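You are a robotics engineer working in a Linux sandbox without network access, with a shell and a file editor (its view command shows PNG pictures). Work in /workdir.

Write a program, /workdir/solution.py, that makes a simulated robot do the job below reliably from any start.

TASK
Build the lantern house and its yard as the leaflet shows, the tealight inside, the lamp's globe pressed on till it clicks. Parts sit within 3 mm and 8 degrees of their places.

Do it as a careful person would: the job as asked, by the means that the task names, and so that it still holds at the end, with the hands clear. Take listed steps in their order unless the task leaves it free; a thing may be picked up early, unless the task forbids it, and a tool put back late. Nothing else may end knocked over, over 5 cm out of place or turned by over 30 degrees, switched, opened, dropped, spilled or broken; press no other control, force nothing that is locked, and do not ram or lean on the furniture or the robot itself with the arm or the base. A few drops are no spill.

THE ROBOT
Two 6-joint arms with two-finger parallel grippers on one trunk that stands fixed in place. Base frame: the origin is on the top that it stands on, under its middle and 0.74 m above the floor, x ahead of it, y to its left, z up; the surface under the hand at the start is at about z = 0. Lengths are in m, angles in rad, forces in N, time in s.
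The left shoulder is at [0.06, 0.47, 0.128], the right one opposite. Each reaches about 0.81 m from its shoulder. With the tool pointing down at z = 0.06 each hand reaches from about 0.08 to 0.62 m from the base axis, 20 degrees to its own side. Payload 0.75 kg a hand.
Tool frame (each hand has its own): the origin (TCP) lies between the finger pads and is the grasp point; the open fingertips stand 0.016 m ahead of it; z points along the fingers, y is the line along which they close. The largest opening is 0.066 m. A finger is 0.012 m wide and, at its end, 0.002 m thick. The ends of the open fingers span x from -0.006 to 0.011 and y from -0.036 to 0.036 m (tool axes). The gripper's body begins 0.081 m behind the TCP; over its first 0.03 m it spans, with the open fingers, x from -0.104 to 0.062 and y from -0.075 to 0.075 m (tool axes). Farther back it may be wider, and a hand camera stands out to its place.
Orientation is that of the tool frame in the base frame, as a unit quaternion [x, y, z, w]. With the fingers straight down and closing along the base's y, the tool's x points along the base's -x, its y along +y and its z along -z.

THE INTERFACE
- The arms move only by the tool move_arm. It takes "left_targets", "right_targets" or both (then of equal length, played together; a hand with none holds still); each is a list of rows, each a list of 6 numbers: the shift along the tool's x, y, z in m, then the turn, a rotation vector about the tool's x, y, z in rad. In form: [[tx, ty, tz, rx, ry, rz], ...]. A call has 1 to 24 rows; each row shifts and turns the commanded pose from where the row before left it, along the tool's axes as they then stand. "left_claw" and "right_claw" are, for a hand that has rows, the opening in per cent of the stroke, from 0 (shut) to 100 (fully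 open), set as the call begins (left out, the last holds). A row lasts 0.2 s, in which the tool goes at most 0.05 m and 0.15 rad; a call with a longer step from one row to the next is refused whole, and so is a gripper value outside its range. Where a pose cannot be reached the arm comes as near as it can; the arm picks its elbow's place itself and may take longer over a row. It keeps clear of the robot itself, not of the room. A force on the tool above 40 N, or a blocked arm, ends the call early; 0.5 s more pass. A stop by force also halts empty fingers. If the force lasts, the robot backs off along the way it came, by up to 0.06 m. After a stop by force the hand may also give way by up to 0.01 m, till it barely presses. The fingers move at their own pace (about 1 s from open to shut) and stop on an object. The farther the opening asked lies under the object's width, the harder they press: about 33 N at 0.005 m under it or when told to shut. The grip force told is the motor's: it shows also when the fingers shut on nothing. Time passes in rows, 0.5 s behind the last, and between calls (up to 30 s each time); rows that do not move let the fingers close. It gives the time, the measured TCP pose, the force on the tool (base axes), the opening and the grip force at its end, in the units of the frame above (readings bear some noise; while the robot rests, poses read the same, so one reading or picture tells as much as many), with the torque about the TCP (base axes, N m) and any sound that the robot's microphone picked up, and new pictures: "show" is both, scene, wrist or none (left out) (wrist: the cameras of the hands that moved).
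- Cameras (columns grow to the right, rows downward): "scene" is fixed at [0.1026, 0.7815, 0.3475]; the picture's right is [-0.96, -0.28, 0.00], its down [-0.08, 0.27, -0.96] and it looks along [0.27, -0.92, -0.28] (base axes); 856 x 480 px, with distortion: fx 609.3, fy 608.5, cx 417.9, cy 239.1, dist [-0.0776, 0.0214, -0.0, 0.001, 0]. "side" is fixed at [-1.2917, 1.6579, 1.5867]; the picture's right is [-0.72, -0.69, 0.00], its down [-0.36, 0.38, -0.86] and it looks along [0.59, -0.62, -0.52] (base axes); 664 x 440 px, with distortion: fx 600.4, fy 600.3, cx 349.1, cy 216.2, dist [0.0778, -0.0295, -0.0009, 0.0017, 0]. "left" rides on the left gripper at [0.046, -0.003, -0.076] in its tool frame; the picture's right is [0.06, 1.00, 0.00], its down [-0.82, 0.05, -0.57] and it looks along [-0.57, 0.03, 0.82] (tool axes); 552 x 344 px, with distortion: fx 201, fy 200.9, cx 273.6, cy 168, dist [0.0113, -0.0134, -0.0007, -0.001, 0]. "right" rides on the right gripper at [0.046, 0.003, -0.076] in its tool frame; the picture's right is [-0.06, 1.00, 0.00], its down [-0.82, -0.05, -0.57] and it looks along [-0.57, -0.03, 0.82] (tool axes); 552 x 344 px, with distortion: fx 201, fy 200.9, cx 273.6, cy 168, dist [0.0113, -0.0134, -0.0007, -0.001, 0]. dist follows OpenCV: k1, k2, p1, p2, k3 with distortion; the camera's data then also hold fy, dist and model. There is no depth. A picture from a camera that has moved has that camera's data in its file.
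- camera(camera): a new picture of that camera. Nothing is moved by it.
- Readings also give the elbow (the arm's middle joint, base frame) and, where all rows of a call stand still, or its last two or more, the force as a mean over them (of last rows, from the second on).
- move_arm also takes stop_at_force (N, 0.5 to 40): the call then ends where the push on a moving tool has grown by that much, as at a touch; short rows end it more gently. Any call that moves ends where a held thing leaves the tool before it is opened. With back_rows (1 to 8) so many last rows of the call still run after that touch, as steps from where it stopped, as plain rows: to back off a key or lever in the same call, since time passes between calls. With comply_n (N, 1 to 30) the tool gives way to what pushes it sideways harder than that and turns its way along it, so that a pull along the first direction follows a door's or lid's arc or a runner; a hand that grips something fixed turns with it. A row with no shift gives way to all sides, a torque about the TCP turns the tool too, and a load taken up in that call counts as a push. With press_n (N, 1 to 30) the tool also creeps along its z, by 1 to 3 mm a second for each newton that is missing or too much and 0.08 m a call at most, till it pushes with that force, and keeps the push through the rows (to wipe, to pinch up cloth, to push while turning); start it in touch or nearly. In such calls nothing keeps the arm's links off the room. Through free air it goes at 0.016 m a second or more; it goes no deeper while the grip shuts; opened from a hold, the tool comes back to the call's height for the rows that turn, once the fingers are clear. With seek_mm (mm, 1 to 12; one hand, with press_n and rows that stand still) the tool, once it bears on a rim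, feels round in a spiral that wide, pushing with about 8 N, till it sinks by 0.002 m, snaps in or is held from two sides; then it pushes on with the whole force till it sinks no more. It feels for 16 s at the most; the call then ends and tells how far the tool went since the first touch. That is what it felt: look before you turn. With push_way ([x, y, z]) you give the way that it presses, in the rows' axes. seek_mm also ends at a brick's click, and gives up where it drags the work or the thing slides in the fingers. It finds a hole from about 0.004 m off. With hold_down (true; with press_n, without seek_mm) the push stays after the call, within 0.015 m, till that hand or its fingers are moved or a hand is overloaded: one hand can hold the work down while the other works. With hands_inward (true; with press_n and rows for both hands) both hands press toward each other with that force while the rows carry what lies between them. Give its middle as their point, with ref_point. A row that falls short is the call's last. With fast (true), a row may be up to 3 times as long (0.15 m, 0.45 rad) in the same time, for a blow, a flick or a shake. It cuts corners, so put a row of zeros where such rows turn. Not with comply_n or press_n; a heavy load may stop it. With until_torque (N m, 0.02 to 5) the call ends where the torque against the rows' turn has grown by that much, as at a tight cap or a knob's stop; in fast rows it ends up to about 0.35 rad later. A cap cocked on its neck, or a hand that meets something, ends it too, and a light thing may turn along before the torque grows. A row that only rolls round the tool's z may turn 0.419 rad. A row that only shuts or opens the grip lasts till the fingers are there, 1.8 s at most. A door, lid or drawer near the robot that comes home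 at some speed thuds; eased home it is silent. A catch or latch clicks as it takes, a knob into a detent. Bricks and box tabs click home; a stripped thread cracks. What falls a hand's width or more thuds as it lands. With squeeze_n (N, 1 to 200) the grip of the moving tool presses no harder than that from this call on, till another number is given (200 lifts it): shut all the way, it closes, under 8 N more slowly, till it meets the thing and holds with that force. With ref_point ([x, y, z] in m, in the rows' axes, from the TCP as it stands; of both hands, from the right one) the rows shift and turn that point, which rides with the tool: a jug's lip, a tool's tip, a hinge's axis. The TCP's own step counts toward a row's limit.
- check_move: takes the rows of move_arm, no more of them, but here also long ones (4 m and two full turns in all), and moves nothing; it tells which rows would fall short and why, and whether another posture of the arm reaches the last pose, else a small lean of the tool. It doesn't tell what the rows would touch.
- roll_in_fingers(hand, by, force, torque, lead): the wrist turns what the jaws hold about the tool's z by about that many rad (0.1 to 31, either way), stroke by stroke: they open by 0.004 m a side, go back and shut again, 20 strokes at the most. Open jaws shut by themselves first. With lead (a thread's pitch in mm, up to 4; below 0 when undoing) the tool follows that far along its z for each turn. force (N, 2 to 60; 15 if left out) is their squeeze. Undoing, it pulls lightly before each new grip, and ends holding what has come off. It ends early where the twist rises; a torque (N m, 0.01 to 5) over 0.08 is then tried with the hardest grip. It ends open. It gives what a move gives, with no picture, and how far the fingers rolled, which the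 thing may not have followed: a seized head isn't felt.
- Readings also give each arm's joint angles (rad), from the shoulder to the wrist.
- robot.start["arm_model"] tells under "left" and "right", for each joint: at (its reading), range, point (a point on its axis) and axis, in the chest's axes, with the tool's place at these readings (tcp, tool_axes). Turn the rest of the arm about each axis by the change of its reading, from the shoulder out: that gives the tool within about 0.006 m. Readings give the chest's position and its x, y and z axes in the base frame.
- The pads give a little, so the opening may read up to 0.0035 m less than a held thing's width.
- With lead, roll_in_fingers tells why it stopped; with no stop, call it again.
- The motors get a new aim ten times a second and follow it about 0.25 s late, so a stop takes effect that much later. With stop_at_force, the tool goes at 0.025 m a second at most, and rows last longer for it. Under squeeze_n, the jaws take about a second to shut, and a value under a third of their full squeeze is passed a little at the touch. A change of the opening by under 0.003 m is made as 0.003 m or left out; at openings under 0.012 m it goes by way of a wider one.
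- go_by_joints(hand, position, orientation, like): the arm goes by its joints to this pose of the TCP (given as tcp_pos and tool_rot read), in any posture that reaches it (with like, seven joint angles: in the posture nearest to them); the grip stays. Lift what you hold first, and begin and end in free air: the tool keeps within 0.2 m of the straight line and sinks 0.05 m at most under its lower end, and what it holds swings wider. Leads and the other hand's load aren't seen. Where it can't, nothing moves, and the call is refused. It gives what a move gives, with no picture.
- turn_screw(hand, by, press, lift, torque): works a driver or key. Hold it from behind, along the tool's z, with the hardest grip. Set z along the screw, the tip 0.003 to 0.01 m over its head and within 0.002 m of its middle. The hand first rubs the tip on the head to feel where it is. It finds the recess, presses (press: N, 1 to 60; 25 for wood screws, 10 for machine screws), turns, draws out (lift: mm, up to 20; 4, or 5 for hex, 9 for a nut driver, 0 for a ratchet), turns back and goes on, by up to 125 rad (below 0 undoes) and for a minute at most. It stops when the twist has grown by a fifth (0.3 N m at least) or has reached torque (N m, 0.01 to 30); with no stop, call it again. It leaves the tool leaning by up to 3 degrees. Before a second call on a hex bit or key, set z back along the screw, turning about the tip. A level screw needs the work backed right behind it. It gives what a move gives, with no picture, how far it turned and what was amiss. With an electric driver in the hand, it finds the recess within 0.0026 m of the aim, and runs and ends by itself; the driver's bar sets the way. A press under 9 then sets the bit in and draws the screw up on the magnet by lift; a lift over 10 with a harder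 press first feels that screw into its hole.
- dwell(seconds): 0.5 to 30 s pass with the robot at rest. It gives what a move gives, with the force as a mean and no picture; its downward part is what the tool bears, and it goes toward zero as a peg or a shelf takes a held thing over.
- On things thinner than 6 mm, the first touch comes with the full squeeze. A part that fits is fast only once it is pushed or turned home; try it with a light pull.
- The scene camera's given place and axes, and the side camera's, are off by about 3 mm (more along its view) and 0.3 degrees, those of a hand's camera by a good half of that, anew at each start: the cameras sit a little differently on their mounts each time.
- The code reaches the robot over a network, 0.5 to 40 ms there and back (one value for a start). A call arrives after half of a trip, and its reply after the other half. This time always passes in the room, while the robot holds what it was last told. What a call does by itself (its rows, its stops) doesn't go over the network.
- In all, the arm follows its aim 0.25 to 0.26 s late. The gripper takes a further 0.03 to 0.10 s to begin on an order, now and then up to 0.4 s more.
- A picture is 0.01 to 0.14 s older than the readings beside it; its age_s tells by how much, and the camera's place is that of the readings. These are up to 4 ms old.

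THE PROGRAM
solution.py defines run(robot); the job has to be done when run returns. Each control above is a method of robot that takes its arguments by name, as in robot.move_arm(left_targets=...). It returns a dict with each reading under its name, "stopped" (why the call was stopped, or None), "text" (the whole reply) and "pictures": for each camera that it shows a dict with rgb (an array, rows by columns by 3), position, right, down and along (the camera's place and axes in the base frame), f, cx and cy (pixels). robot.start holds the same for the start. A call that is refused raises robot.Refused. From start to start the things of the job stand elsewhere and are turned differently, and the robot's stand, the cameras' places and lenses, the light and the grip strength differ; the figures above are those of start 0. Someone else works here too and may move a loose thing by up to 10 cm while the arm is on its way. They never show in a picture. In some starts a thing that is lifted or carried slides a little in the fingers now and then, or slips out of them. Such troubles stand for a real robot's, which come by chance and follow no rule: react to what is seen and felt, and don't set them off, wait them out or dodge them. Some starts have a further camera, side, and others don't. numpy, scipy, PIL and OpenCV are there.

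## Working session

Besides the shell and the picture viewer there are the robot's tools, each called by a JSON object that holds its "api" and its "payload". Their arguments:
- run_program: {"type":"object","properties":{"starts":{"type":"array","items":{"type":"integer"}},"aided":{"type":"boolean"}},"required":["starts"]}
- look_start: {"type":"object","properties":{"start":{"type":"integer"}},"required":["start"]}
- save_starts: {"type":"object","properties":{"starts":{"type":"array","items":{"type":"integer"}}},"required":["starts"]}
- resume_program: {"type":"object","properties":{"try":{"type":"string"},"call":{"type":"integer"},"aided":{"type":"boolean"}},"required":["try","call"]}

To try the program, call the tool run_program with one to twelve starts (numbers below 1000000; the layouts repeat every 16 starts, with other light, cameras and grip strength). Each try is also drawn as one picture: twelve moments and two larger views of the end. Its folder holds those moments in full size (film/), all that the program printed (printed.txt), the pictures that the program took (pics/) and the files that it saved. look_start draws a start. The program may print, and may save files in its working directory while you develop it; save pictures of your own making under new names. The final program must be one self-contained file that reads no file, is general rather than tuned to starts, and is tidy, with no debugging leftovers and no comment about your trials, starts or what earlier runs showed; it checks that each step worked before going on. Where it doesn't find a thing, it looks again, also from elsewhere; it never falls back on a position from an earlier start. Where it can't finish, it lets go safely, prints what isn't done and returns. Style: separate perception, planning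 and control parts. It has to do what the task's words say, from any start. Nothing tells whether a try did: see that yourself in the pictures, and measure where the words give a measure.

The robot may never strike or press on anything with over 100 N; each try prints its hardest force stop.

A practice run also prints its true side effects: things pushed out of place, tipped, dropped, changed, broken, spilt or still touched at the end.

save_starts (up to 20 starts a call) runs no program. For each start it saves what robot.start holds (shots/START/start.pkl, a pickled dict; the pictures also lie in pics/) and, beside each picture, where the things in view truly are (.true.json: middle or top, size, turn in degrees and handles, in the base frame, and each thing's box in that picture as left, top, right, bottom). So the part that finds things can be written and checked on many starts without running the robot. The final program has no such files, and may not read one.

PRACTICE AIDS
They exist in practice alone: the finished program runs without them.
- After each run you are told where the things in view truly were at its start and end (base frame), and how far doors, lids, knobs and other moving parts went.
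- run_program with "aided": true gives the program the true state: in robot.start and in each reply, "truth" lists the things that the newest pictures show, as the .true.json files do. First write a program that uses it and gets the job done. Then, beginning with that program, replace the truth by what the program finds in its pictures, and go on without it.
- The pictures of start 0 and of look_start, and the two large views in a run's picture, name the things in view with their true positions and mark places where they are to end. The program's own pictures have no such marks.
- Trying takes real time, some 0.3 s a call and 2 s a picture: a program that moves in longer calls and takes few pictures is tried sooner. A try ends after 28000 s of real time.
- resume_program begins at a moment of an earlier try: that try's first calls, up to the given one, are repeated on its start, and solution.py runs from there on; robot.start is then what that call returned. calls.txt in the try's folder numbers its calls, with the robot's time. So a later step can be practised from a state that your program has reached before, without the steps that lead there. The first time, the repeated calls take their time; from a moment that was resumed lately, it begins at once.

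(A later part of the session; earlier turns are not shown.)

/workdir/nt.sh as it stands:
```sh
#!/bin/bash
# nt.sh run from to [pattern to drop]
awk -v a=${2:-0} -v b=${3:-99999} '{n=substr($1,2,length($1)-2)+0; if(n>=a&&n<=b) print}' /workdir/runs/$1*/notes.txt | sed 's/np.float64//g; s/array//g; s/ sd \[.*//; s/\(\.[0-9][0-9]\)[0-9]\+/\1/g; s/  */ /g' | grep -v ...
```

```bash
cd /workdir/dev; cat p8_grips.py p9_control.py
```

```text
from p7_planning import *
#--
# =====================================================================================
# Planning: grips, and the way of a part from hand to hand to its place
# =====================================================================================

PINCH = np.array([3.5, 0.0, 11.5])
HOVER, HANDOVER_COST = 12.0, 5.0


class Grips:
    """The ways to hold a kind of part: the tool's poses in its frame, the widths there, and what each costs.

    A spot is a point between the fingertips, the line along which they close, the width and a cost.
    `rise` is how far the part goes down into its place, `caught` from how far above that its place guides
    it, `shorts` at which heights it may be let go, `lean` by how many degrees it is tipped to get one edge
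    in first, and `spare` the room left beside each open finger.
    """

    def __init__(self, kind, spots, rise, caught, shorts=(0,), lean=0, spare=4.5, step=7.5):
        self.kind, self.rise, self.caught, self.shorts, self.lean, self.spare = kind, rise, caught, shorts, lean, spare
        rolls = np.array([turn(Y, a) @ turn(Z, flip) @ pose(-PINCH) for a in np.arange(0, 360, step) for flip in (0, 180)])
        tools, widths, costs = [], [], []
        for point, closing, width, cost in spots:
            ahead = -Z if abs(closing[2]) < 0.9 else Y
            around = pose(point, np.c_[np.cross(closing, ahead), closing, ahead]) @ rolls
            x, y, z = placed_points(np.linalg.inv(around), kind.points).transpose(2, 0, 1)
            share = (FINGERTIP - z) / 62.4
            beside = (share > 0) & (x > -1.5 - 22.3 * share) & (x < 8.6 + 12.9 * share)
            fits = ~(beside & (np.abs(y) > width / 2 + 6.17 * share + 0.4)).any(1) & (z.min(1) > -62)
            for variant in kind.turns:
                tools.append(variant @ around[fits])
                widths.append(np.full(fits.sum(), width))
                costs.append(cost + np.maximum(0, -10 - z.min(1))[fits] / 80)
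        self.tools, self.widths, self.costs = map(np.concatenate, (tools, widths, costs))

    def opening(self, width):
        return np.minimum(width + 2 * self.spare, FULL_OPENING)

    def entry(self, goal, short, tip=0):
        """The part's poses on its way down to where it is let go. It may tip one way (1) or the other (-1)."""
        path, height = [goal @ shift(z=self.rise + 2.5)], self.rise - 4.0
        if self.lean and tip:
            side = tip * goal[:3, 0]
            edge = goal[:3, 3] + side * self.kind.box[1, 0]
            tipped = pose(edge) @ turn(np.cross(Z, side), self.lean) @ pose(-edge) @ goal
            path = [pose(out * side + (self.rise + up) * Z) @ tipped for out, up in ((-1.2, 2.5), (-1.2, -3.3), (1, -3.3))]
            path.append(pose(0.6 * side + (self.rise - 5.5) * Z) @ goal)
            height = self.rise - 11.0
        last = short or -1.0
        steps = np.linspace(max(height, last), last, 1 + int(max(0, np.ceil((height - last) / 8))))
        return path + [goal @ shift(z=z) for z in steps]


def face_spots(thickness, *places):
    return [((x, 0, z), Y, thickness, cost) for x, z, cost in places]


def edge_spots(z, width, cost=4):
    """Across a flat part that lies on its face."""
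    return [((0, 3, z), X, width, cost)]


def wall_grips(kind):
    half = kind.box[1, 0]
    spots = face_spots(5, (0, 52, 0), (0, 56, 0.3), (8, 52, 0.3), (14, 54, 0.8), (half - 11, 32, 2), (half - 11, 12, 2), (0, 12, 2))
    spots += edge_spots(32, 2 * half) if 2 * half < FULL_OPENING else [((0, 3, 32), Z, WALL_HEIGHT, 6)]
    return Grips(kind, spots, WALL_HEIGHT, 46, (0, 8, 16, 28), lean=7)


GRIPS = {grips.kind: grips for grips in (
    wall_grips(DOOR_WALL), wall_grips(BACK_WALL), wall_grips(SHORT_WALL),
    Grips(TABBED_FIR, face_spots(4, (0, 39, 0), (0, 28, 0), (8, 49, 0.8), (7, 68, 1.5), (0, 8, 3)) + edge_spots(17, 52), SLOT_DEPTH + 1, 7),
    Grips(POINTED_FIR, face_spots(4, (9, 56, 0.3), (10, 36, 0.3), (0, 62, 0.2), (13, 12, 1.5)) + edge_spots(6, 52), 74, 32, (0, 8, 16, 23)),
    Grips(FENCE, face_spots(4, (0, 30.5, 0), (10.5, 30.5, 1), (0, 7, 3), (17, 15, 3)) + edge_spots(25, 48), SLOT_DEPTH, 6),
    Grips(LAMP, [((0, 0, z), Y, 8.2, cost) for z, cost in ((38, 0), (60, 0.5))] + [((0, 0, 15), Y, 15, 1)], SLOT_DEPTH, 6, spare=6, step=15),
    Grips(TEALIGHT, [((0, 0, 16), Y, 37, 0)], 4.8, 3.6, (0, 2), step=3.75),
    Grips(GLOBE, [((0, 0, 0), Y, 21, 0)], 8.3, 5.5, (3,), spare=5, step=15),
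    Grips(CHIMNEY, [((0, 0, 13), Y, 16, 0)], 12.8, 8, spare=5, step=15),
    Grips(ROOF, [((x, 0, 47), Y, 13, abs(x) / 8) for x in (0, -10, 10)], 7, 3.5),
)}


def raised(poses, height):
    return shift(z=height) @ poses


def descent(tool):
    """The way down that keeps a thing between the open fingers."""
    return unit(tool[2, 1] * tool[:3, 1] - Z)


def distinct(tools, costs, count):
    """The cheapest of these tool poses that are not much alike."""
    chosen, costs = [], costs.copy()
    while len(chosen) < count and np.isfinite(costs.min()):
        chosen.append(costs.argmin())
        apart = np.linalg.norm((tools - tools[chosen[-1]])[:, :3] * (1, 1, 1, 0.04), axis=(1, 2))
        costs[apart < 0.6] = np.inf
    return chosen


class Transfers:
    """Rates grips by how well the arms can take a part up with them, pass it on and set it in."""

    def __init__(self, world, planner):
        self.world, self.planner, self.settings = world, planner, {}

    def rate(self, side, part, tools, openings, rise, slack=0):
        """What it costs to have the tool at these poses, and above them by the rise; slack allows close shaves."""
        costs = np.full(len(tools), np.inf)
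        hand, room = self.world.hands[side], self.planner.room([part])
        for opening in np.unique(openings):
            mover = Mover(hand, room, opening)
            index = np.flatnonzero((openings == opening) & (tools[:, 2, 2] < 0.3))
            _, first, same = np.unique(tools[index].round(2).reshape(-1, 16) + 0.0, axis=0, return_index=True, return_inverse=True)
            low = tools[index[first]]
            q, above = hand.solve(low), hand.solve(raised(low, rise))
            ease = np.where(np.abs(q - above).max(1) < 0.9, np.minimum(mover.ease(q), mover.ease(above)), -1)
            cost = np.full(len(low), np.inf)
            for chunk in chunks(np.flatnonzero(ease > -0.06 * slack), 300):
                gap = mover.clearance(q[chunk])
                cost[chunk] = np.where(gap > -slack, 0.25 / (ease[chunk] + 0.08) + 3 / np.maximum(gap, 0.5), np.inf)
            costs[index] = (cost + 0.7 * (1 + low[:, 2, 2]))[same.ravel()]
        return costs

    def taking(self, side, part):
        """The cost of taking the part up with each grip."""
        grips = GRIPS[part.kind]
        tools = part.place @ grips.tools
        slant = np.abs(tools[:, 2, 1])
        costs, level = np.full(len(tools), np.inf), slant < 0.35
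        costs[level] = self.rate(side, part, raised(tools[level], 1.0), grips.opening(grips.widths[level]), 35)
        return costs + grips.costs + 3 * slant

    def setting(self, side, part, tools, widths, slack=0):
        """The cost of setting the part in with each grip: for each height of letting go and each of its like poses."""
        grips = GRIPS[part.kind]
        tools = (part.goal @ part.kind.turns[:, None] @ tools).reshape(-1, 4, 4)
        openings = np.tile(grips.opening(widths), len(part.kind.turns))
        costs = [self.rate(side, part, raised(tools, short), openings, grips.rise + HOVER - short, slack) + short / 16
                 for short in grips.shorts]
        return np.reshape(costs, (len(costs), len(part.kind.turns), -1))

    def entry(self, part, goal, short):
        """The way down into its place that suits the arm which holds a part."""
        mover = Mover(part.hand, self.planner.room([part]), part.hand.opening)

        def merit(path):
            q = part.hand.solve(np.array(path[:4]) @ inverse(part.in_hand))
            return min(mover.ease(q).min() + 0.06, 0.03 * mover.clearance(q).min())

        tipped = max((GRIPS[part.kind].entry(goal, short, tip) for tip in (1, -1)), key=merit)
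        return tipped if merit(tipped) > 0 else GRIPS[part.kind].entry(goal, short)

    def resting(self, part, count=6000):
        """The tool's pose at which a held part rests on a free place, upright if the grip allows."""
        rng, kind, room = self.planner.rng, part.kind, self.planner.room()
        sides = np.r_[np.repeat(UPRIGHTS[:1], 6, 0), UPRIGHTS] if not kind.flat else UPRIGHTS
        poses = np.tile(EYE, (count, 1, 1))
        poses[:, :3, :3] = about(2, rng.uniform(0, 2 * np.pi, count)) @ sides[rng.integers(len(sides), size=count)]
        poses[:, :2, 3] = rng.uniform((-210, -180), (-120, 180), (count, 2))
        poses[:, 2, 3] = MAT_TOP - placed_points(poses, kind.rim)[..., 2].min(1)
        foot = placed_points(poses, kind.rim) * (1, 1, 0)
        free = (room.heights_at(foot).min(1) > MAT_TOP - 1) & (room.clearance(foot + (MAT_TOP + 19) * Z) >= 18)
        tools = poses[free] @ inverse(part.in_hand)
        costs = self.rate(part.hand.side, part, tools, np.full(len(tools), GRIPS[kind].opening(part.width) + 4), 30)
        costs += (poses[free] @ pose(kind.middle))[:, 2, 3] / 10 - 3 * poses[free, 2, 2] * (not kind.flat)
        if not np.isfinite(costs).any():
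            raise Trouble(f"no place to put the {part.name} down")
        return tools[costs.argmin()]

    def worth(self, side, part):
        """The least cost of setting the part in with each of its grips."""
        grips = GRIPS[part.kind]
        if (side, part) not in self.settings:
            self.settings[side, part] = self.setting(side, part, grips.tools, grips.widths).min((0, 1))
        return self.settings[side, part]

    def first_grip(self, part):
        """The hand and the grip with which to take a part up, or None."""
        grips, self.settings = GRIPS[part.kind], {}
        taking = {side: self.taking(side, part) for side in SIDES}
        direct = {side: taking[side] + self.worth(side, part) for side in SIDES}
        options = [(costs.min(), side, costs.argmin()) for side, costs in direct.items()]
        for hops in (1, 2):
            for side in SIDES:
                for i in distinct(grips.tools, taking[side], 8):
                    if taking[side][i] + hops * HANDOVER_COST + 3 < min(options)[0]:
                        way = self.next_grip(side, part, grips.tools[i], grips.widths[i], hops)
                        options += [(taking[side][i] + way[0], side, i)] if way else []
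        cost, side, index = min(options)
        note('plan', part.name, side, cost, 'direct', direct[side][index], apply(grips.tools[index], PINCH), grips.tools[index][:3, 2])  #dbg
        return (side, index) if np.isfinite(cost) else None

    def next_grip(self, giver, part, tool, width, hops):
        """The cost, the other hand's grip and the two arms' postures for passing a part on, or None."""
        grips, taker = GRIPS[part.kind], opposite(giver)
        worth = self.worth(taker, part)
        if hops == 2:
            ends = self.worth(giver, part) + grips.costs
            worth = np.full(len(ends), np.inf)
            for k in distinct(grips.tools, ends, 4):
                worth = np.minimum(worth, ends[k] + HANDOVER_COST + self.crowding(grips, grips.tools[k], grips.widths[k]))
        costs = worth + grips.costs + HANDOVER_COST + self.crowding(grips, tool, width, np.isfinite(worth))
        options = []
        for j in distinct(grips.tools, costs, 8):
            if not options or costs[j] + 1 < min(options)[0]:
                ease, postures = self.meetings(giver, inverse(tool) @ grips.tools[j])
                options += [(costs[j] + ease[0], j, postures)] if len(ease) else []
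        return min(options, default=None)

    @staticmethod
    def crowding(grips, tool, width, among=True):
        """The cost of having the other hand at each grip beside this one; endless where they would touch."""
        others = inverse(tool) @ grips.tools
        costs = np.full(len(others), np.inf)
        own_balls, own_fingers = hand_balls(width), cKDTree(finger_points(width))
        for other_width in np.unique(grips.widths):
            index = np.flatnonzero(among & (others[:, 2, 2] < 0.4) & (grips.widths == other_width))
            balls = hand_balls(grips.opening(other_width))
            balls = with_radius(placed_points(others[index], balls[:, :3]), balls[:, 3])
            big = own_balls[:, 3] > 20
            index = index[np.minimum(gap_between(balls[:, big], own_balls), gap_between(balls, own_balls[big])) > 12]
            if len(index):
                fingers = np.concatenate([finger_points(other_width), finger_points(grips.opening(other_width)) - 8 * Z])
                gap = own_fingers.query(placed_points(others[index], fingers[fingers[:, 2] > -16]), distance_upper_bound=20)[0].min(1)
                costs[index] = np.where(gap > 5, 10 / np.clip(gap, 5, 20) + 0.5 * others[index, 2, 2], np.inf)
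        return costs

    def meetings(self, giver, relative, count=10000):
        """The costs and pairs of postures, best first, at which the taker's tool has this pose in the giver's."""
        rng = self.planner.rng
        movers = [self.planner.mover(side, alone=True) for side in (giver, opposite(giver))]
        tools = np.tile(EYE, (count, 1, 1))
        tools[:, :3, :3] = Rotation.from_quat(rng.normal(size=(count, 4))).as_matrix()
        tools[:, :3, 3] = rng.uniform((-220, -130, 100), (-110, 130, 240), (count, 3))
        qs = np.array([movers[0].hand.solve(tools), movers[1].hand.solve(tools @ relative)])
        ease = np.minimum(*(mover.ease(q) for mover, q in zip(movers, qs)))
        ease = np.minimum(ease, movers[0].ease(movers[0].hand.solve(tools @ shift(z=-50))))
        ease = np.minimum(ease, movers[1].ease(movers[1].hand.solve(tools @ relative @ shift(z=-70))))
        qs, cost = qs[:, ease > 0.05], (0.3 / (np.abs(ease) + 0.08) + tools[:, 2, 3] / 200)[ease > 0.05]
        best = np.argsort(cost)[:120]
        if not len(best):
            return [], []
        qs, cost = qs[:, best], cost[best]
        (_, hand, links), (_, other_hand, other_links) = (mover.bodies(q) for mover, q in zip(movers, qs))
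        gap = np.minimum(gap_between(links, np.concatenate([other_hand, other_links], 1)), gap_between(hand, other_links))
        clear = (gap > 25) & (np.minimum(*(mover.clearance(q) for mover, q in zip(movers, qs))) >= 26)
        return cost[clear], qs[:, clear].transpose(1, 0, 2)
from p8_grips import *
#--
# =====================================================================================
# Control: moving an arm with soft, sticking joints
# =====================================================================================

CLAW_PERCENT, CLAW_OPENING = (0, 10, 25, 50, 75, 100), (0, 5.9, 16.1, 33, 49.1, 66)
LAG = np.array([[-3, -28, -8, -4, -8, -4], [2, 14, 6, 4, 4, 4]]) / 1000
STIFFNESS = np.array([200.0, 205.0, 340.0, 45.0, 110.0, 20.0])
RUN_UP = np.array([6, 7, 7, 8, 8, 8]) / 1000


class Arm:
    """Drives one arm. Each joint stops short of its aim by a lag that depends on the way it last turned.

    `meant` is the posture that the arm was last sent to, and `aim` the one commanded for that.
    `bias` is the shift that makes up for what is left of the error at the present place.
    """

    def __init__(self, robot, world, planner, side):
        self.robot, self.world, self.planner, self.side = robot, world, planner, side
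        self.hand, self.reply, self.clicks = world.hands[side], robot.start, 0
        self.restart()

    def restart(self):
        self.commanded, self.aim, self.meant = self.hand.reading, self.hand.q, self.hand.q
        self.sense, self.bias = np.full(6, 0.5), np.zeros(3)

    def send(self, aims, opening=None, **options):
        """Leads the aim through these postures, a row each."""
        for chunk in chunks(aims, 24):
            targets = [self.commanded, *self.hand.chain.forward(np.array(chunk))]
            rows = [(to_vector(inverse(a) @ b) / (1000, 1000, 1000, 1, 1, 1)).tolist() for a, b in zip(targets, targets[1:])]
            claw = {} if opening is None else {self.side + "_claw": float(np.interp(opening, CLAW_OPENING, CLAW_PERCENT))}
            try:
                self.reply = self.robot.move_arm(**{self.side + "_targets": rows}, **claw, **options)
            except self.robot.Refused as refusal:
                self.aim, self.meant = self.hand.chain.solve(self.commanded), self.hand.q
                raise Trouble(f"the {self.side} arm refused a move: {refusal}") from None
            self.commanded, self.aim = targets[-1], chunk[-1]
            self.world.read(self.reply)
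            self.clicks += any(sound in str(self.reply.get("heard")) for sound in ("snap", "click"))
            note(*extra(self.reply))  #dbg
            if self.reply["stopped"] or "as far as the arm can" in self.reply["text"]:
                self.restart()
                raise Trouble(f"the {self.side} arm was stopped: {self.reply['stopped']}")
            for part in self.world.parts:
                if part.hand and not part.hand.holds(part):
                    raise Trouble(f"the {part.name} slipped out of the fingers")

    def rows(self, corners, step):
        """Postures through the corners, evenly spaced but slower at both ends."""
        corners = np.array(corners)
        fine = np.concatenate([np.linspace(a, b, 30, endpoint=False) for a, b in zip(corners, corners[1:])] + [corners[-1:]])
        tools = self.hand.chain.forward(fine)
        moves = np.linalg.inv(tools[:-1]) @ tools[1:]
        lengths = np.maximum(np.linalg.norm(moves[:, :3, 3], axis=1) / step,
                             Rotation.from_matrix(moves[:, :3, :3]).magnitude() / min(0.135, step / 150))
        run = np.r_[0, np.cumsum(lengths + 1e-9)]
        shares = [1.0] if run[-1] < 0.3 else [0.5, *[1.0] * max(0, int(np.ceil(run[-1] - 1.2))), 0.5, 0.2]
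        marks = np.cumsum(shares) / np.sum(shares) * run[-1]
        return np.array([np.interp(marks, run, joint) for joint in fine.T]).T

    def lead(self):
        """By how much the aim has to lead the joints."""
        lag = LAG.copy()
        lag[0, 1] = 0.006 - 0.0038 * self.hand.chain.loads(self.meant)[1]
        return lag[0] + self.sense * (lag[1] - lag[0])

    def aims(self, postures, step):
        """The aims that lead the joints through postures in straight lines."""
        if np.isnan(postures).any():
            raise Trouble(f"out of the {self.side} arm's reach")
        corners = [self.aim]
        for goal in postures:
            start, self.meant = self.meant, goal
            self.sense = np.clip(self.sense + (goal - start) / 0.004, 0, 1)
            corners += [start + 0.1 * (goal - start) + self.lead(), goal + self.lead()]
        self.aim = corners[-1]
        return self.rows(corners, step)

    def follow(self, postures, step=38.0, **options):
        self.send(self.aims(postures, step), **options)

    def go(self, posture, opening=None):
        """Takes a clear route to a posture, if there is one."""
        widest = max(self.hand.opening, opening or 0)
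        route = self.planner.mover(self.side, widest).route(self.hand.q, posture, self.planner.rng)
        if route is not None:
            self.bias = np.zeros(3)
            self.follow(route, opening=opening)
        return route is not None

    def line(self, tool, step=20.0, **options):
        """Moves the tool in a straight line."""
        here = self.hand.calibration.tool(self.meant) @ self.hand.correction()
        move = to_vector(inverse(here) @ pose(self.bias) @ tool)
        count = 1 + int(np.linalg.norm(move * (1, 1, 1, 200, 200, 200)) / 25)
        self.follow(self.hand.solve(np.array([here @ from_vector(move * k / count) for k in range(1, count + 1)])), step, **options)

    def miss(self, tool, point=PINCH):
        """How far a point that rides with the tool is from where this pose has it."""
        return apply(self.hand.tool, point) - apply(tool, point)

    def approach(self, tool, tolerance, point=PINCH, way=-Z, rounds=6):
        """Comes to a pose along one way, over and over, till it gets there within the tolerance.

        Every joint takes a run-up, always from the same side, so that its lag repeats.
        """
        start, goal = self.hand.solve(np.array([pose(-8 * way) @ tool, tool]))
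        run_up = np.copysign(np.maximum(np.abs(goal - start), RUN_UP), goal - start)
        if way[2] < -0.7:
            run_up[1] = max(goal[1] - start[1], 0.016)
        for count in range(rounds):
            goal = self.hand.solve(pose(self.bias) @ tool)
            back = self.aims([goal - run_up], 20)
            self.send(np.concatenate([back, back[-1:], self.aims([goal], 12)]))
            miss = self.miss(tool, point)
            note("miss", miss)  #dbg
            along = miss @ way
            if np.hypot(np.linalg.norm(miss - along * way), 0.4 * along) < tolerance * (1 + 0.15 * count):
                break
            self.bias = np.clip(self.bias - (0.7 if count else 1.0) * miss, -8, 8)

    def wiggle(self, tool, shifts):
        """Shakes the tool about a pose."""
        tools = np.array([pose(self.bias + offset) @ tool for offset in (*shifts, 0)])
        self.send(np.concatenate([self.aims([q], 4) for q in self.hand.solve(tools)]))

    def push(self, force):
        """Leads the aim on by as much as makes the tool push with this force, where it is blocked."""
        tool, points, axes = self.hand.calibration.links(self.meant)
        torques = np.cross(apply(tool, PINCH) - points, force) / 1000
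        self.send(self.rows([self.aim, self.meant + self.lead() + np.sum(torques * axes, 1) / STIFFNESS], 8))

    def grip(self, opening):
        self.send([self.aim] * 3, opening)

    def look(self):
        self.send([self.aim], show="wrist")
        view = self.world.view(self.side, self.reply["pictures"][self.side])
        keep(view, self.world, self.side)  #dbg
        return view
```

```bash
cd /workdir/dev; cat p10_scout.py p11_job.py
```

```text
from p9_control import *
#--
# =====================================================================================
# Control: the two arms together, and looking about with their cameras
# =====================================================================================

PARKED = {"left": np.array([-0.55, 0, 1.25, 0, 1.6, 0]), "right": np.array([0.55, 0, 1.25, 0, 1.6, 0])}
OVERVIEWS = (("left", (-60, 250, 30), (-1, 0, 1.5), 170), ("left", (-20, 80, 30), (-1, 1, 1), 170),
             ("left", (-230, 60, 10), Z, 270), ("left", (-240, -30, 10), (0, 0.7, 1), 240),
             ("right", (-60, -250, 30), (-1, 0, 1.5), 170), ("right", (-20, -40, 30), (-1, -1, 1), 170),
             ("right", (-260, -110, 10), Z, 270), ("right", (-200, -330, 10), Z, 270))


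def from_way(way):
    """A viewpoint's cost, for seeing a thing from one direction."""
    return lambda ways, distances: distances / 200 + np.linalg.norm(ways - unit(way), axis=1)


def askance(way):
    """A viewpoint's cost, for seeing a thing from another direction than this, and not too low."""
    return lambda ways, distances: distances / 150 + 2 * np.abs(ways @ way - 0.4) + np.abs(ways[:, 2] - 0.6)


class Crew:
    """The two arms, which keep out of each other's way."""

    def __init__(self, robot, world, planner):
        self.world, self.planner = world, planner
        self.arms = {side: Arm(robot, world, planner, side) for side in SIDES}

    def park(self, side):
        if np.abs(self.arms[side].meant - PARKED[side]).max() > 0.05:
            self.arms[side].go(PARKED[side])

    def go(self, side, posture, opening=None):
        """Sends an arm to a posture; the other one makes way if it has to."""
        arm = self.arms[side]
        if np.isnan(posture).any():
            raise Trouble(f"out of the {side} arm's reach")
        if self.planner.mover(side, opening).apart(posture) < 25 or not arm.go(posture, opening):
            self.park(opposite(side))
            if not arm.go(posture, opening):
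                raise Trouble(f"no clear way for the {side} arm")

    def observe(self, side, targets, cost, nearest=110.0, beside=()):
        """A view of some points from a good place, or None. The other arm may yet take the postures given."""
        mover, other = self.planner.mover(side), self.planner.mover(opposite(side))
        mover.other = np.concatenate([mover.other, *(balls for q in beside for balls in other.bodies(q)[1:])])
        for posture in islice(self.planner.viewpoints(mover, targets, cost, nearest), 4):
            if self.arms[side].go(posture):
                return self.arms[side].look()
        return None

    def side_of(self, point):
        return SIDES[int(point[1] < self.world.trunk[1, 3])]


class Scout:
    """Finds parts and measures them."""

    def __init__(self, world, planner, crew):
        self.world, self.planner, self.crew = world, planner, crew

    def find(self, views, part, spots=None):
        """Looks for a part in these views and tells whether it is there."""
        fit = find_part(views, part, self.planner.room([part]), self.planner.rng, spots)
        note('find', part.name, fit and (fit.merit, fit.match, fit.count, apply(fit.pose, part.kind.middle), fit.pose[:3, 2]))  #dbg
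        if fit:
            part.place = fit.pose
        return bool(fit)

    def overview(self, side, target, way, nearest):
        self.crew.park(opposite(side))
        return self.crew.observe(side, target, from_way(way), nearest)

    def survey(self):
        """Looks over the whole table, which calibrates the arms, and finds the loose parts, the biggest first."""
        views = [view for view in (self.overview(*entry) for entry in OVERVIEWS) if view]
        for part in sorted((part for part in self.world.parts if part.place is None), key=lambda part: -part.kind.radius):
            fits = []
            for view in views:
                view.others.update({p.name: (p.kind.shape, p.place) for p in self.world.parts if p.place is not None})
                if view.eye[0] < -100 and not any(fit.match > 0.75 and fit.merit > 2 for fit in fits):
                    fits += filter(None, [find_part([view], part, self.planner.room([part]), self.planner.rng)])
            if fits:
                part.place = max(fits, key=lambda fit: fit.merit).pose
            note('survey', part.name, [(round(f.merit, 2), round(f.match, 2), apply(f.pose, part.kind.middle).round()) for f in fits])  #dbg

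    def search(self, part):
        """Looks for a lost part, first where it was last seen."""
        near = [] if part.last_seen is None else [(*part.last_seen[:2], 20.0)]
        for entry in [(self.crew.side_of(spot), spot, Z, 220) for spot in near] + list(OVERVIEWS):
            view = self.overview(*entry)
            if view and self.find([view], part):
                return
        raise Trouble(f"the {part.name} was not found")

    def close_views(self, part):
        side, nearest = self.crew.side_of(part.middle), 105 + part.kind.radius
        self.crew.park(opposite(side))
        first = self.crew.observe(side, part.middle, from_way(Z), nearest)
        way = unit(first.eye - part.middle) if first else Z
        return list(filter(None, [first, self.crew.observe(side, part.middle, askance(way), nearest)]))

    def locate(self, part):
        """Makes sure that a part's pose is known well enough to plan a grip."""
        for _ in range(3):
            if part.measured:
                return
            if part.place is None:
                self.search(part)
            views = self.close_views(part)
            part.measured = bool(views) and self.find(views, part, [part.middle])
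            if not part.measured:
                part.lose()
        if not part.measured:
            raise Trouble(f"the {part.name} was not found")

    def refit(self, part, views, spread=(1.5, 3, 0.4, 2)):
        """Measures a resting part anew; it is lost if the views show that it is not there."""
        fit = fit_resting(views, part, part.place, self.planner.room([part]), spread, True)
        if fit.expected >= 20 and fit.match < 0.45:
            part.lose()
            raise Trouble(f"the {part.name} is not where it was")
        part.place = fit.pose if fit.expected >= 20 else part.place

    def refit_held(self, part, views):
        """Measures how a part sits in the fingers, between which it may have slid and swung."""
        tool = inverse(part.in_hand)
        axes = adjoint(pose(rotation=tool[:3, :3]))
        fit = fit_part(views, part, part.pose, axes @ spread_of((3, 0.8, 3), (2, 6, 2)) @ axes.T, apply(tool, PINCH), True)
        if fit.match < 0.45:
            raise Trouble(f"the {part.name} was not seen in the fingers")
        part.in_hand = inverse(part.hand.tool) @ fit.pose
from p10_scout import *
#--
# =====================================================================================
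# Control: the job
# =====================================================================================

ALLOWED_ERROR = np.array([2.5, 2.0, 6.0])
SEATED = (0.5, 1, 2, 1.2)
WIGGLE = np.array([(0.5, 1, 0), (-0.5, -1, 0), (-1, 0.5, 0), (1, -0.5, 0)])
DITHER = ((0, 0), (0, 0), (0.3, 0.3), (-0.3, -0.3), (-0.5, 0.5), (0.5, -0.5))


class Builder:
    def __init__(self, robot):
        self.world = World(robot.start)
        for side in SIDES:
            self.world.view(side, robot.start["pictures"][side])
        self.planner = Planner(self.world)
        self.transfers = Transfers(self.world, self.planner)
        self.crew = Crew(robot, self.world, self.planner)
        self.scout = Scout(self.world, self.planner, self.crew)
        self.arms = self.crew.arms

    def withdraw(self, side, way=-Z, least=20):
        arm = self.arms[side]
        arm.line(self.planner.mover(side).backed_off(arm.hand.tool, way, least))

    def close_on(self, side, part, width):
        """Shuts a hand on a part and checks that it got the right width of it."""
        arm = self.arms[side]
        arm.grip(0)
        note('closed', part.name, arm.hand.opening, width)  #dbg
        if abs(arm.hand.opening + 0.8 - width) > 1.5 + 0.03 * width:
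            arm.grip(GRIPS[part.kind].opening(width))
            raise Trouble(f"the fingers missed the {part.name}")
        part.in_hand, part.hand, part.width = inverse(arm.hand.tool) @ part.pose, arm.hand, width

    def take(self, part):
        plan = self.transfers.first_grip(part)
        if plan is None:
            part.measured = False
            raise Trouble(f"no grip on the {part.name} is in reach")
        (side, index), grips = plan, GRIPS[part.kind]
        arm, grip, width = self.arms[side], grips.tools[index], grips.widths[index]
        way = descent(part.place @ grip)
        hover = self.planner.mover(side, FULL_OPENING).backed_off(part.place @ grip, way, 35)
        self.crew.go(side, arm.hand.solve(hover), FULL_OPENING)
        before = part.place
        self.scout.refit(part, [arm.look()])
        tool = part.kind.nearest(part.place, before) @ grip
        arm.grip(grips.opening(width))
        arm.approach(pose(-14 * way) @ tool, 1.5, way=way)
        arm.approach(tool, 0.8, way=way)
        part.measured = part.placed = False
        self.close_on(side, part, width)
        self.withdraw(side, least=25)

    def setting(self, part):
        """The cost, the pose and the height of letting go that suit the present grip best."""
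        costs = self.transfers.setting(part.hand.side, part, inverse(part.in_hand)[None], np.array([part.width]), 1)[..., 0]
        short, variant = np.unravel_index(costs.argmin(), costs.shape)
        return costs.min(), part.kind.turns[variant], GRIPS[part.kind].shorts[short]

    def hand_over(self, part, plan):
        _, index, postures = plan
        grips, giver = GRIPS[part.kind], self.arms[part.hand.side]
        taker, grip, width = self.arms[opposite(giver.side)], grips.tools[index], grips.widths[index]
        self.crew.go(giver.side, postures[0][0])
        ready = self.planner.mover(taker.side, FULL_OPENING)
        ready = next((q for q in (taker.hand.solve(part.pose @ grip @ shift(z=-back)) for back in range(70, 30, -10))
                      if ready.ease(q) > 0), postures[0][1])
        self.crew.go(taker.side, ready, grips.opening(width) + 6)
        before = part.pose
        self.scout.refit_held(part, [giver.look(), taker.look()])
        tool = part.kind.nearest(part.pose, before) @ grip
        taker.approach(tool @ shift(z=-25), 1.5, way=tool[:3, 2])
        taker.approach(tool, 1.0, way=tool[:3, 2])
        given = part.width
        self.close_on(taker.side, part, width)
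        giver.grip(grips.opening(given) + 4)
        giver.line(giver.hand.tool @ shift(z=-50))

    def watch(self, part, postures):
        """Brings the free hand's camera to where it sees what the holding hand's cannot."""
        tool = part.hand.tool
        own = unit(apply(tool, part.hand.calibration.mount[:3, 3]) - part.middle)

        def cost(ways, distances):
            facing = np.abs(ways @ tool[:3, 1])
            slant = 1.5 * (1 - facing) if part.kind.flat else np.abs(ways @ own) + np.abs(facing - 0.5)
            return distances / 150 + slant + np.abs(ways[:, 2] - 0.5)

        foot = apply(part.pose, (0, 0, part.kind.box[0, 2] + 3))
        return self.crew.observe(opposite(part.hand.side), [foot, part.middle], cost, 100 + 0.5 * part.kind.radius, postures)

    def lower(self, part, path, play):
        """Leads a held part down a path into its place, as far as it goes with a light push and some shaking."""
        arm, grip = self.arms[part.hand.side], inverse(part.in_hand)
        foot = apply(part.in_hand, (0, 0, part.kind.box[0, 2]))
        arm.approach(path[0] @ grip, play, foot, rounds=8)
        for place in path[1:]:
            arm.line(place @ grip, 10)
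            for size in (0.7, 1.3, None):
                lag = arm.miss(place @ grip, foot)[2]
                note('lower', place[2, 3], arm.miss(place @ grip, foot))  #dbg
                if lag < 3:
                    break
                if size is None:
                    return
                arm.wiggle(place @ grip, size * WIGGLE @ place[:3, :3].T)

    def set_in(self, part):
        side, grips = part.hand.side, GRIPS[part.kind]
        arm, helper = self.arms[side], self.arms[opposite(side)]
        _, variant, short = self.setting(part)
        low = part.goal @ variant @ inverse(part.in_hand)
        hover = raised(low, grips.rise + HOVER)
        self.crew.go(side, arm.hand.solve(self.planner.mover(side).backed_off(hover, -Z, 0)))
        arm.line(hover)
        own = arm.look()
        view = self.watch(part, [arm.hand.solve(raised(low, short))])
        if view is None:
            raise Trouble(f"no view of the {part.name}")
        views = [own, view]
        if part.kind is GLOBE:
            arm.clicks = helper.clicks = 0
        for dither in DITHER:
            if part.seat:
                self.scout.refit(part.seat, views, (0.7, 2, 0.4, 2))
            self.scout.refit_held(part, views)
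            goal = part.kind.nearest(part.goal, part.pose) @ shift(*dither)
            path = self.transfers.entry(part, goal, short)
            self.lower(part, path, 0.4)
            views = [arm.look(), helper.look()]
            self.scout.refit_held(part, views)
            off = to_vector(inverse(goal) @ part.pose)
            note('set', part.name, short, vec(off))  #dbg
            if off[2] < grips.caught and np.hypot(*off[:2]) < 2.5:
                break
            arm.line(raised(path[0], 8) @ inverse(part.in_hand))
            views = [arm.look(), helper.look()]
        else:
            raise Trouble(f"the {part.name} did not go in")
        part.place, part.hand, part.placed = goal, None, True
        arm.grip(grips.opening(part.width))
        self.withdraw(side, descent(arm.hand.tool), 25 + short)
        self.scout.refit(part, [arm.look(), helper.look()], SEATED)
        note('RESULT', part.name, part.error())  #dbg

    def press(self, part):
        """Presses a part down with the fingertips: lightly, or harder and harder till the globe clicks."""
        opening, forces = (7.0, (6, 10, 14, 18, 22, 26)) if part.kind is GLOBE else (0.0, (4, 7))
        tips = np.array([turn(Z, a) @ turn(Y, 180 + b) @ shift(-PINCH[0], 0, -FINGERTIP)
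                         for a in range(0, 360, 15) for b in (0, -15, 15, -30, 30)])

        def top():
            return pose(apply(part.place, (0, 0, 9.9 if part.kind is GLOBE else part.kind.top)))

        rated = {side: self.transfers.rate(side, part, top() @ tips, np.full(len(tips), opening), 20) + 30 * (1 + tips[:, 2, 2])
                 for side in SIDES}
        side = min(SIDES, key=lambda side: rated[side].min())
        if not np.isfinite(rated[side].min()):
            raise Trouble(f"the {part.name} cannot be pressed down")
        arm, tip = self.arms[side], tips[rated[side].argmin()]
        self.crew.go(side, arm.hand.solve(raised(top() @ tip, 20)), opening)
        self.scout.refit(part, [arm.look()], SEATED)
        arm.approach(raised(top() @ tip, 3), 0.6)
        arm.line(raised(top() @ tip, -1.5))
        for force in forces:
            if not self.home(part) or part.kind is not GLOBE:
                arm.push(-force * Z)
                note('press', force, arm.miss(top() @ tip))  #dbg
        self.withdraw(side)
        self.scout.refit(part, self.scout.close_views(part), SEATED)
        note('RESULT', part.name, part.error())  #dbg

    def home(self, part):
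        """Whether a part that has been set in is all the way down."""
        if part.kind is GLOBE:
            return any(arm.clicks for arm in self.arms.values())
        return part.error()[1] < ALLOWED_ERROR[1]

    def install(self, part):
        if not part.placed:
            self.bring(part)
            self.set_in(part)
        if not self.home(part):
            self.press(part)
        if not self.home(part):
            raise Trouble(f"the {part.name} is not all the way down")

    def bring(self, part):
        """Gets a part into a hand that can set it in."""
        if not part.hand:
            self.scout.locate(part)
            self.take(part)
        for _ in range(2):
            if np.isfinite(self.setting(part)[0]):
                break
            plans = (self.transfers.next_grip(part.hand.side, part, inverse(part.in_hand), part.width, hops) for hops in (1, 2))
            plan = next(filter(None, plans), None)
            if plan is None:
                raise Trouble(f"the {part.name} cannot be set in with this grip")
            self.hand_over(part, plan)

    def put_down(self, part):
        """Lets go of a held part just over a free place."""
        arm = self.arms[part.hand.side]
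        tool = self.transfers.resting(part)
        self.crew.go(arm.side, arm.hand.solve(raised(tool, 30)))
        arm.approach(raised(tool, 1), 1.5)
        part.place, part.hand, part.measured = part.pose, None, False
        arm.grip(GRIPS[part.kind].opening(part.width) + 4)
        self.withdraw(arm.side, descent(arm.hand.tool), 25)

    def recover(self):
        """Takes note of what has left the fingers, and gets the hands clear."""
        for part in self.world.parts:
            if part.hand and not part.hand.holds(part):
                part.lose()
        for side in SIDES:
            if self.planner.mover(side).clearance(self.arms[side].hand.q[None])[0] < 12:
                self.withdraw(side)

    def persist(self, tries, step, *arguments):
        """Tries a step till it works, and tells whether it did."""
        for count in range(tries):
            try:
                if count:
                    self.recover()
                step(*arguments)
                return True
            except Trouble as trouble:
                print(f"Setback: {trouble}.")
                note('TROUBLE', trouble); checkpoint(self, 'trouble')  #dbg
        return False

    def build(self, parts):
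        for part in parts:
            checkpoint(self, part.name)  #dbg
            if all(other.placed for other in part.after) and not self.persist(4, self.install, part):
                self.persist(2, self.recover)
                if part.hand:
                    self.persist(2, self.put_down, part)
                if part.hand:
                    return

    def finish(self):
        for side in SIDES:
            self.persist(2, self.crew.park, side)
        missing = [part.name for part in self.world.parts if not (part.placed and self.home(part))]
        print("Not done: " + ", ".join(missing) + "." if missing else "The lantern house and its yard are built.")


def run(robot):
    robot = Logged(robot)  #dbg
    builder = Builder(robot)
    builder.persist(3, builder.scout.survey)
    builder.build(builder.world.parts)
    builder.finish()
```

```bash
cd /workdir/dev; cat devlog.py ed.py build.py ov2.py sh2.py t11.py t14.py t1.py slides.py
```

```text
import pickle,time,os,numpy as np
class Logged:
    """records every call and reply"""
    def __init__(s,robot):
        s.robot,s.start,s.Refused=robot,robot.start,robot.Refused; s.n=0; s.f=open('log.pkl','wb'); s.t0=time.time(); s.dump('start',{},robot.start); STATE['robot']=s
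    def dump(s,name,kw,r): pickle.dump((name,kw,r if name=='start' or r is None else {k:v for k,v in r.items() if k!='pictures'},time.time()-s.t0),s.f); s.f.flush()
    def mark(s,tag,**kw): s.dump('mark',dict(tag=tag,**kw),None)
    def __getattr__(s,name):
        if name.startswith('__'): raise AttributeError(name)
        def call(**kw):
            r=getattr(s.robot,name)(**kw); s.n+=1; s.last=r; s.dump(name,kw,r); return r
        return call
def read_log(run):
    f=open(f'/workdir/runs/{run}/log.pkl','rb')
    while True:
        try: yield pickle.load(f)
        except EOFError: return
def extra(r): return [l for l in r['text'].split('\n') if l and not l.startswith(('t:','left_','right_','chest','left joints','right joints','stops so far'))]
def vec(v): return np.round(np.r_[v[:3],np.degrees(v[3:])],2).tolist()
STATE=dict(n=0,t0=time.time(),robot=None)
np.set_printoptions(suppress=True,precision=2,linewidth=200)
def note(*a):
    if a:
        r=STATE['robot']
        with open('notes.txt','a') as f: print('[%d]'%(r.n if r else 0),*[('%.2f'%x if isinstance(x,float) else x) for x in a],file=f)
def keep(view,w,side):
    pic=view.picture; import copy; p=copy.copy(pic); p.rgb=pic.rgb.astype(np.uint8); p.light=None
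    pickle.dump((p,view.frame,{q.name:q.pose for q in w.parts},{k:(h.tool,h.opening) for k,h in w.hands.items()},side),open('w%03d.pkl'%STATE['n'],'wb'))
    note('view',STATE['n'],side,'m %.2f n %d'%(view.match,view.count),vec(view.moved)); STATE['n']+=1
def _singles():
    import p5_world
    return {k:v for k,v in vars(p5_world).items() if isinstance(v,p5_world.Kind)}
def checkpoint(b,tag):
    S={id(v):k for k,v in _singles().items()}; r=STATE['robot']; S[id(r)]='robot'
    class P(pickle.Pickler):
        def persistent_id(s,o): return S.get(id(o))
    b.planner.rooms={}; rep={s:a.reply for s,a in b.arms.items()}
    for a in b.arms.values(): a.reply={k:v for k,v in a.reply.items() if k!='pictures'}
    with open('c%04d.pkl'%r.n,'wb') as f: P(f).dump(b)
    note('=====',tag,'%.0fs'%(time.time()-r.t0))
def restore(run,n,robot=None):
    S=_singles(); S['robot']=robot
    class U(pickle.Unpickler):
        def persistent_load(s,k): return S[k]
    if robot is not None: robot.n=n
    return U(open('/workdir/runs/%s/c%04d.pkl'%(run,n),'rb')).load()
def rep(f,a,b,n=1):
    s=open(f).read()
    assert s.count(a)>=1,(f,a[:60])
    assert n==0 or s.count(a)==n,(f,a[:60],s.count(a))
    open(f,'w').write(s.replace(a,b))
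"""joins the modules into one self-contained file"""
import re,sys,glob
files=sorted(glob.glob('/workdir/dev/p[0-9]*_*.py'),key=lambda f:int(re.search(r'/p(\d+)_',f).group(1)))
out=[]
for i,f in enumerate(files):
    s=open(f).read()
    if i: s=s.split('#--\n',1)[1]
    out.append('\n'.join(l for l in s.split('\n') if not l.rstrip().endswith('#dbg')).strip('\n'))
text='\n\n\n'.join(out)+'\n'
open(sys.argv[1] if len(sys.argv)>1 else '/workdir/solution.py','w').write(text)
compile(text,'solution','exec'); print(len(text.split('\n')),'lines')
"""ov2.py half cols 'run:id:part' ... : plain and overlaid crops"""
from vw import *
import sys,glob
H=float(sys.argv[1]); ims=[]
for a in sys.argv[3:]:
    run,i,name=a.split(':'); i=int(i); run=glob.glob('../runs/%s'%run.replace('_','*_start'))[0].split('/')[-1]
    name=next(p.name for p in leaflet() if p.name.replace(' half','').replace(' fir','').replace(' ','').startswith(name))
    pic,fr,poses,hands,tag=wv(run,i); sc=full_scene(fr,poses,hands)
    P=poses[name] if poses[name] is not None else next(p for p in leaflet() if p.name==name).wanted
    c=apply(fr@P,KINDS[name].middle); u=pic.pixels(c[:2]/c[2]); crop=(u[0]-H,u[1]-H,u[0]+H,u[1]+H)
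    for names in ([],[n for n in (name,'plate','lamp post') if n in sc]):
        ims.append(label(cv2.resize(overlay(pic,sc,names,150/H,crop),(300,300)),'%s %s'%(a,tag)))
sheet(ims,int(sys.argv[2]),'../v/a.png')
"""sh2.py cols scale 'run:id' ...: whole pictures"""
from vw import *
import sys,glob
ims=[]; k=float(sys.argv[2])
for a in sys.argv[3:]:
    run,i=a.split(':'); run=glob.glob('../runs/%s'%run.replace('_','*_start'))[0].split('/')[-1]
    pic,fr,poses,hands,tag=wv(run,int(i)); ims.append(label(cv2.resize(overlay(pic,{},[],1,(0,0,pic.width,pic.height)),None,fx=k,fy=k),a+' '+tag))
sheet(ims,int(sys.argv[1]),'../v/a.png')
from p11_job import *
from devlog import *
from vw import wv, full_scene
import p5_world; p5_world.note=print
def mk(run,i):
    pic,fr,poses,hands,tag=wv(run,i)
    return View(pic,fr,{k:(s,inverse(fr)@p) for k,(s,p) in full_scene(fr,poses,hands).items()})
if __name__=='__main__':
  b=restore('016_start0',36); part=b.world.parts[0]
  for ids in ((0,),(0,1)):
    h=part.in_hand; b.scout.refit_held(part,[mk('016_start0',i) for i in ids]); part.in_hand=h
from t11 import *
from viz import *
def held_fit(run,ids,name,side,show=True):
    views=[mk(run,i) for i in ids]; pic,fr,poses,hands,tag=wv(run,ids[-1])
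    part=next(p for p in leaflet() if p.name==name); P=poses[name]; tool=inverse(P)@hands[side][0]
    axes=adjoint(pose(rotation=tool[:3,:3]))
    fit=fit_part(views,part,P,axes@spread_of((3,0.8,3),(2,6,2))@axes.T,apply(tool,PINCH),True)
    return fit,views
def draw(fit,H=36):
    ims=[]
    for (picture,frame,edges,points) in fit._edges(fit.gap):
        flat,slope=fit._slopes(picture,frame,edges,points); off,clear=find_edges(picture,flat,edges,2)
        u=picture.pixels(flat); c=apply(frame,np.zeros(3)); c=picture.pixels(c[:2]/c[2]); k=150/H
        im=cv2.resize(overlay(picture,{},[],k,(c[0]-H,c[1]-H,c[0]+H,c[1]+H)),(300,300))
        o=np.floor(c-H)
        for p,a,f,cl in zip(u,edges['across'],off,clear):
            cv2.circle(im,tuple(((p-o+.5)*k).astype(int)),1,(0,255,255),-1)
            if cl>0: cv2.circle(im,tuple(((p+a*f-o+.5)*k).astype(int)),1,(0,0,255),-1)
        ims.append(im)
    return ims
if __name__=='__main__':
    ims=[]
    for run,ids in (('021_start46',(149,150)),('021_start35',(128,129))):
        fit,views=held_fit(run,ids,'globe','right'); ims+=draw(fit); fit.motion=EYE; ims+=draw(fit)
    sheet(ims,4,'../v/a.png')
from p9_control import *
from devlog import *
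import sys,p8_grips
p8_grips.note=print
for k in map(int,sys.argv[1:]):
    st=pickle.load(open(f'../shots/{k}/start.pkl','rb')); w=World(st)
    for s in SIDES: w.view(s,st['pictures'][s])
    p=Planner(w); T=Transfers(w,p); print('start',k)
    w.part('roof').place=shift(-200,40,9)@turn(Z,30); w.part('tealight').place=shift(-200,-160,9); w.part('chimney').place=shift(-238,113,9)@turn(Z,205)@turn(Y,90)@shift(z=-13)
    w.part('globe').place=pose((-249,-314,10),Rotation.align_vectors([(-.45,-.3,-.84)],[Z])[0].as_matrix())
    for part in w.parts:
        t=time.time(); r=T.first_grip(part); print('     %.1fs'%(time.time()-t)) if time.time()-t>2 else 0
        part.place=part.wanted; part.placed=True
import re,sys,glob
for d in sorted(glob.glob('../runs/%s*'%sys.argv[1])):
    out=[]; cur=None
    for l in open(d+'/notes.txt'):
        l=l.replace('np.float64','')
        m=re.match(r'\[\d+\] closed (.*) ([\d.]+) ([\d.]+)',l)
        if m: cur=m.group(1); out.append('| '+cur.replace(' fir half ','').replace(' ','')[:4]+(cur[-1] if cur[-1].isdigit() else '')); continue
        if 'RESULT' in l or 'TROUBLE' in l: cur=None
        m=re.match(r'\[\d+\] fit (.*) m ([\d.]+) n \d+ (\[.*?\])',l)
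        if m and m.group(1)==cur:
            v=eval(m.group(3)); out.append('%.0f'%v[2]+('(%.0f°)'%v[4] if abs(v[4])>2.5 else ''))
        if 'set ' in l and cur: out.append('s')
    print(d[-2:],re.sub(r's \S+ \|','|',' '.join(out)).replace(' s','').replace('-0','0'))
```

View /workdir/start0/pics/000_scene.png

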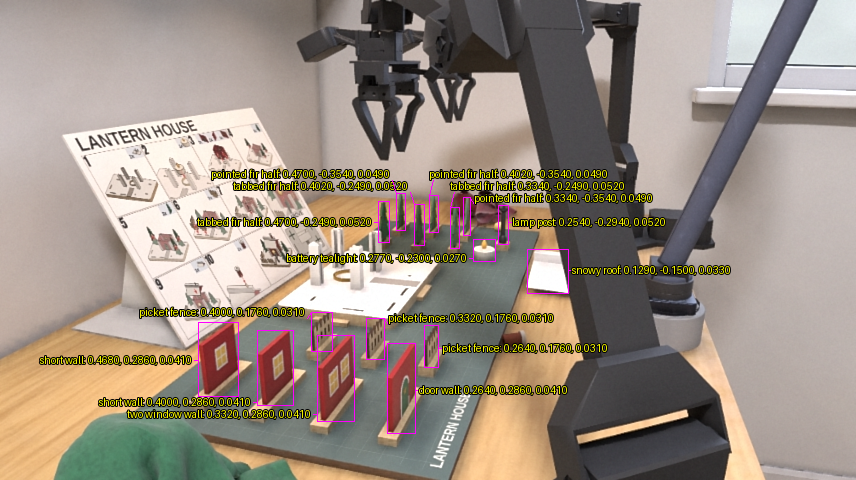

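```bash
cd /workdir; ls runs; ls runs/021_start40 | grep -v '^w' | tr '\n' ' '; ./nt.sh 021_start40 300 420 'miss' | head -120
```

```text
002_start0
003_start0
004_start0
005_start8
006_start8
007_start0
007_start1
008_start0
008_start1
009_start0
009_start1
009_start2
009_start4
010_start0
010_start2
010_start7
010_start8
011_start16
011_start17
011_start19
011_start24
011_start27
011_start30
012_start18
013_start0
014_start0
015_start0
016_start0
017_start0
018_start0
019_start0
020_start0
021_start33
021_start35
021_start36
021_start38
021_start40
021_start42
021_start43
021_start46
c0018.pkl c0046.pkl c0086.pkl c0123.pkl c0162.pkl c0213.pkl c0242.pkl c0268.pkl c0300.pkl c0337.pkl calls.txt film film.png log.pkl notes.txt pics printed.txt solution.py [300] view 68 left m 0.75 n 110 [0.08, -0.08, 58.0, 0.0, 0.0, -0.04]
[300] fit tabbed fir half 3 m 0.97 n 281 [-0.33, -0.01, -0.09, 0.2, -0.05, -0.53]
[300] RESULT tabbed fir half 3 [0.33 0.09 0.57]
[300] ===== pointed fir half 1 876s
[300] plan pointed fir half 1 right 5.64 direct 5.64 [ 0. 0. 62.] [-0.92 0. -0.38]
[302] view 69 right m 1.00 n 28 [0.24, -0.1, 0.1, 0.01, 0.04, 0.06]
[302] fit pointed fir half 1 m 0.81 n 100 [0.28, -0.53, 0.06, -0.2, -0.08, 0.03]
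[309] closed pointed fir half 1 3.20 4
[314] view 70 right m 0.00 n 0 [-0.0, -0.0, 0.0, 0.0, 0.0, -0.0]
[316] view 71 left m 0.85 n 229 [0.1, -0.11, 139.0, 0.0, 0.0, 0.01]
[316] fit tabbed fir half 1 m 0.60 n 67 [0.1, -1.84, -0.03, -2.93, 0.19, 2.21]
[316] fit pointed fir half 1 m 0.89 n 407 [0.97, 0.48, 0.2, -0.19, -0.15, -0.27]
[323] lower 95.11 [ 0.67 -0.22 -1.71]
[324] lower 87.29 [0.61 0.3 0.93]
[325] lower 79.46 [0.32 0.23 0.8 ]
[326] lower 71.64 [ 0.54 -0.27 0.27]
[327] lower 63.81 [ 0.38 -0.94 1.46]
[328] lower 55.99 [ 1.74 -0.05 3.85]
[330] lower 55.99 [-0.01 -1.24 4.17]
[332] lower 55.99 [-1.21 -1.37 3.95]
[333] view 72 right m 0.63 n 83 [0.02, -0.02, 84.0, 0.0, 0.0, -0.0]
[334] view 73 left m 0.92 n 145 [0.08, -0.08, 63.0, 0.0, 0.0, -0.03]
[334] fit pointed fir half 1 m 0.84 n 270 [-0.67, -0.16, 0.07, -0.13, -0.01, 0.01]
[334] set pointed fir half 1 23 [0.77, 1.17, 35.87, 0.42, -0.22, -0.14]
[336] view 74 right m 0.00 n 0 [0.0, 0.0, 0.0, 0.0, 0.0, 0.0]
[337] view 75 left m 0.81 n 268 [0.14, -0.16, 136.0, 0.0, 0.0, 0.05]
[337] fit tabbed fir half 1 m 0.11 n 7 [0.03, -0.44, -0.01, 2.24, 0.12, -0.47]
[337] TROUBLE the tabbed fir half 1 is not where it was
[337] ===== trouble 978s
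[340] view 76 right m 0.50 n 1 [0.0, 0.01, 0.02, -0.0, 0.0, -0.0]
[342] view 77 left m 0.89 n 254 [0.05, -0.16, 126.0, 0.0, 0.0, -0.03]
```

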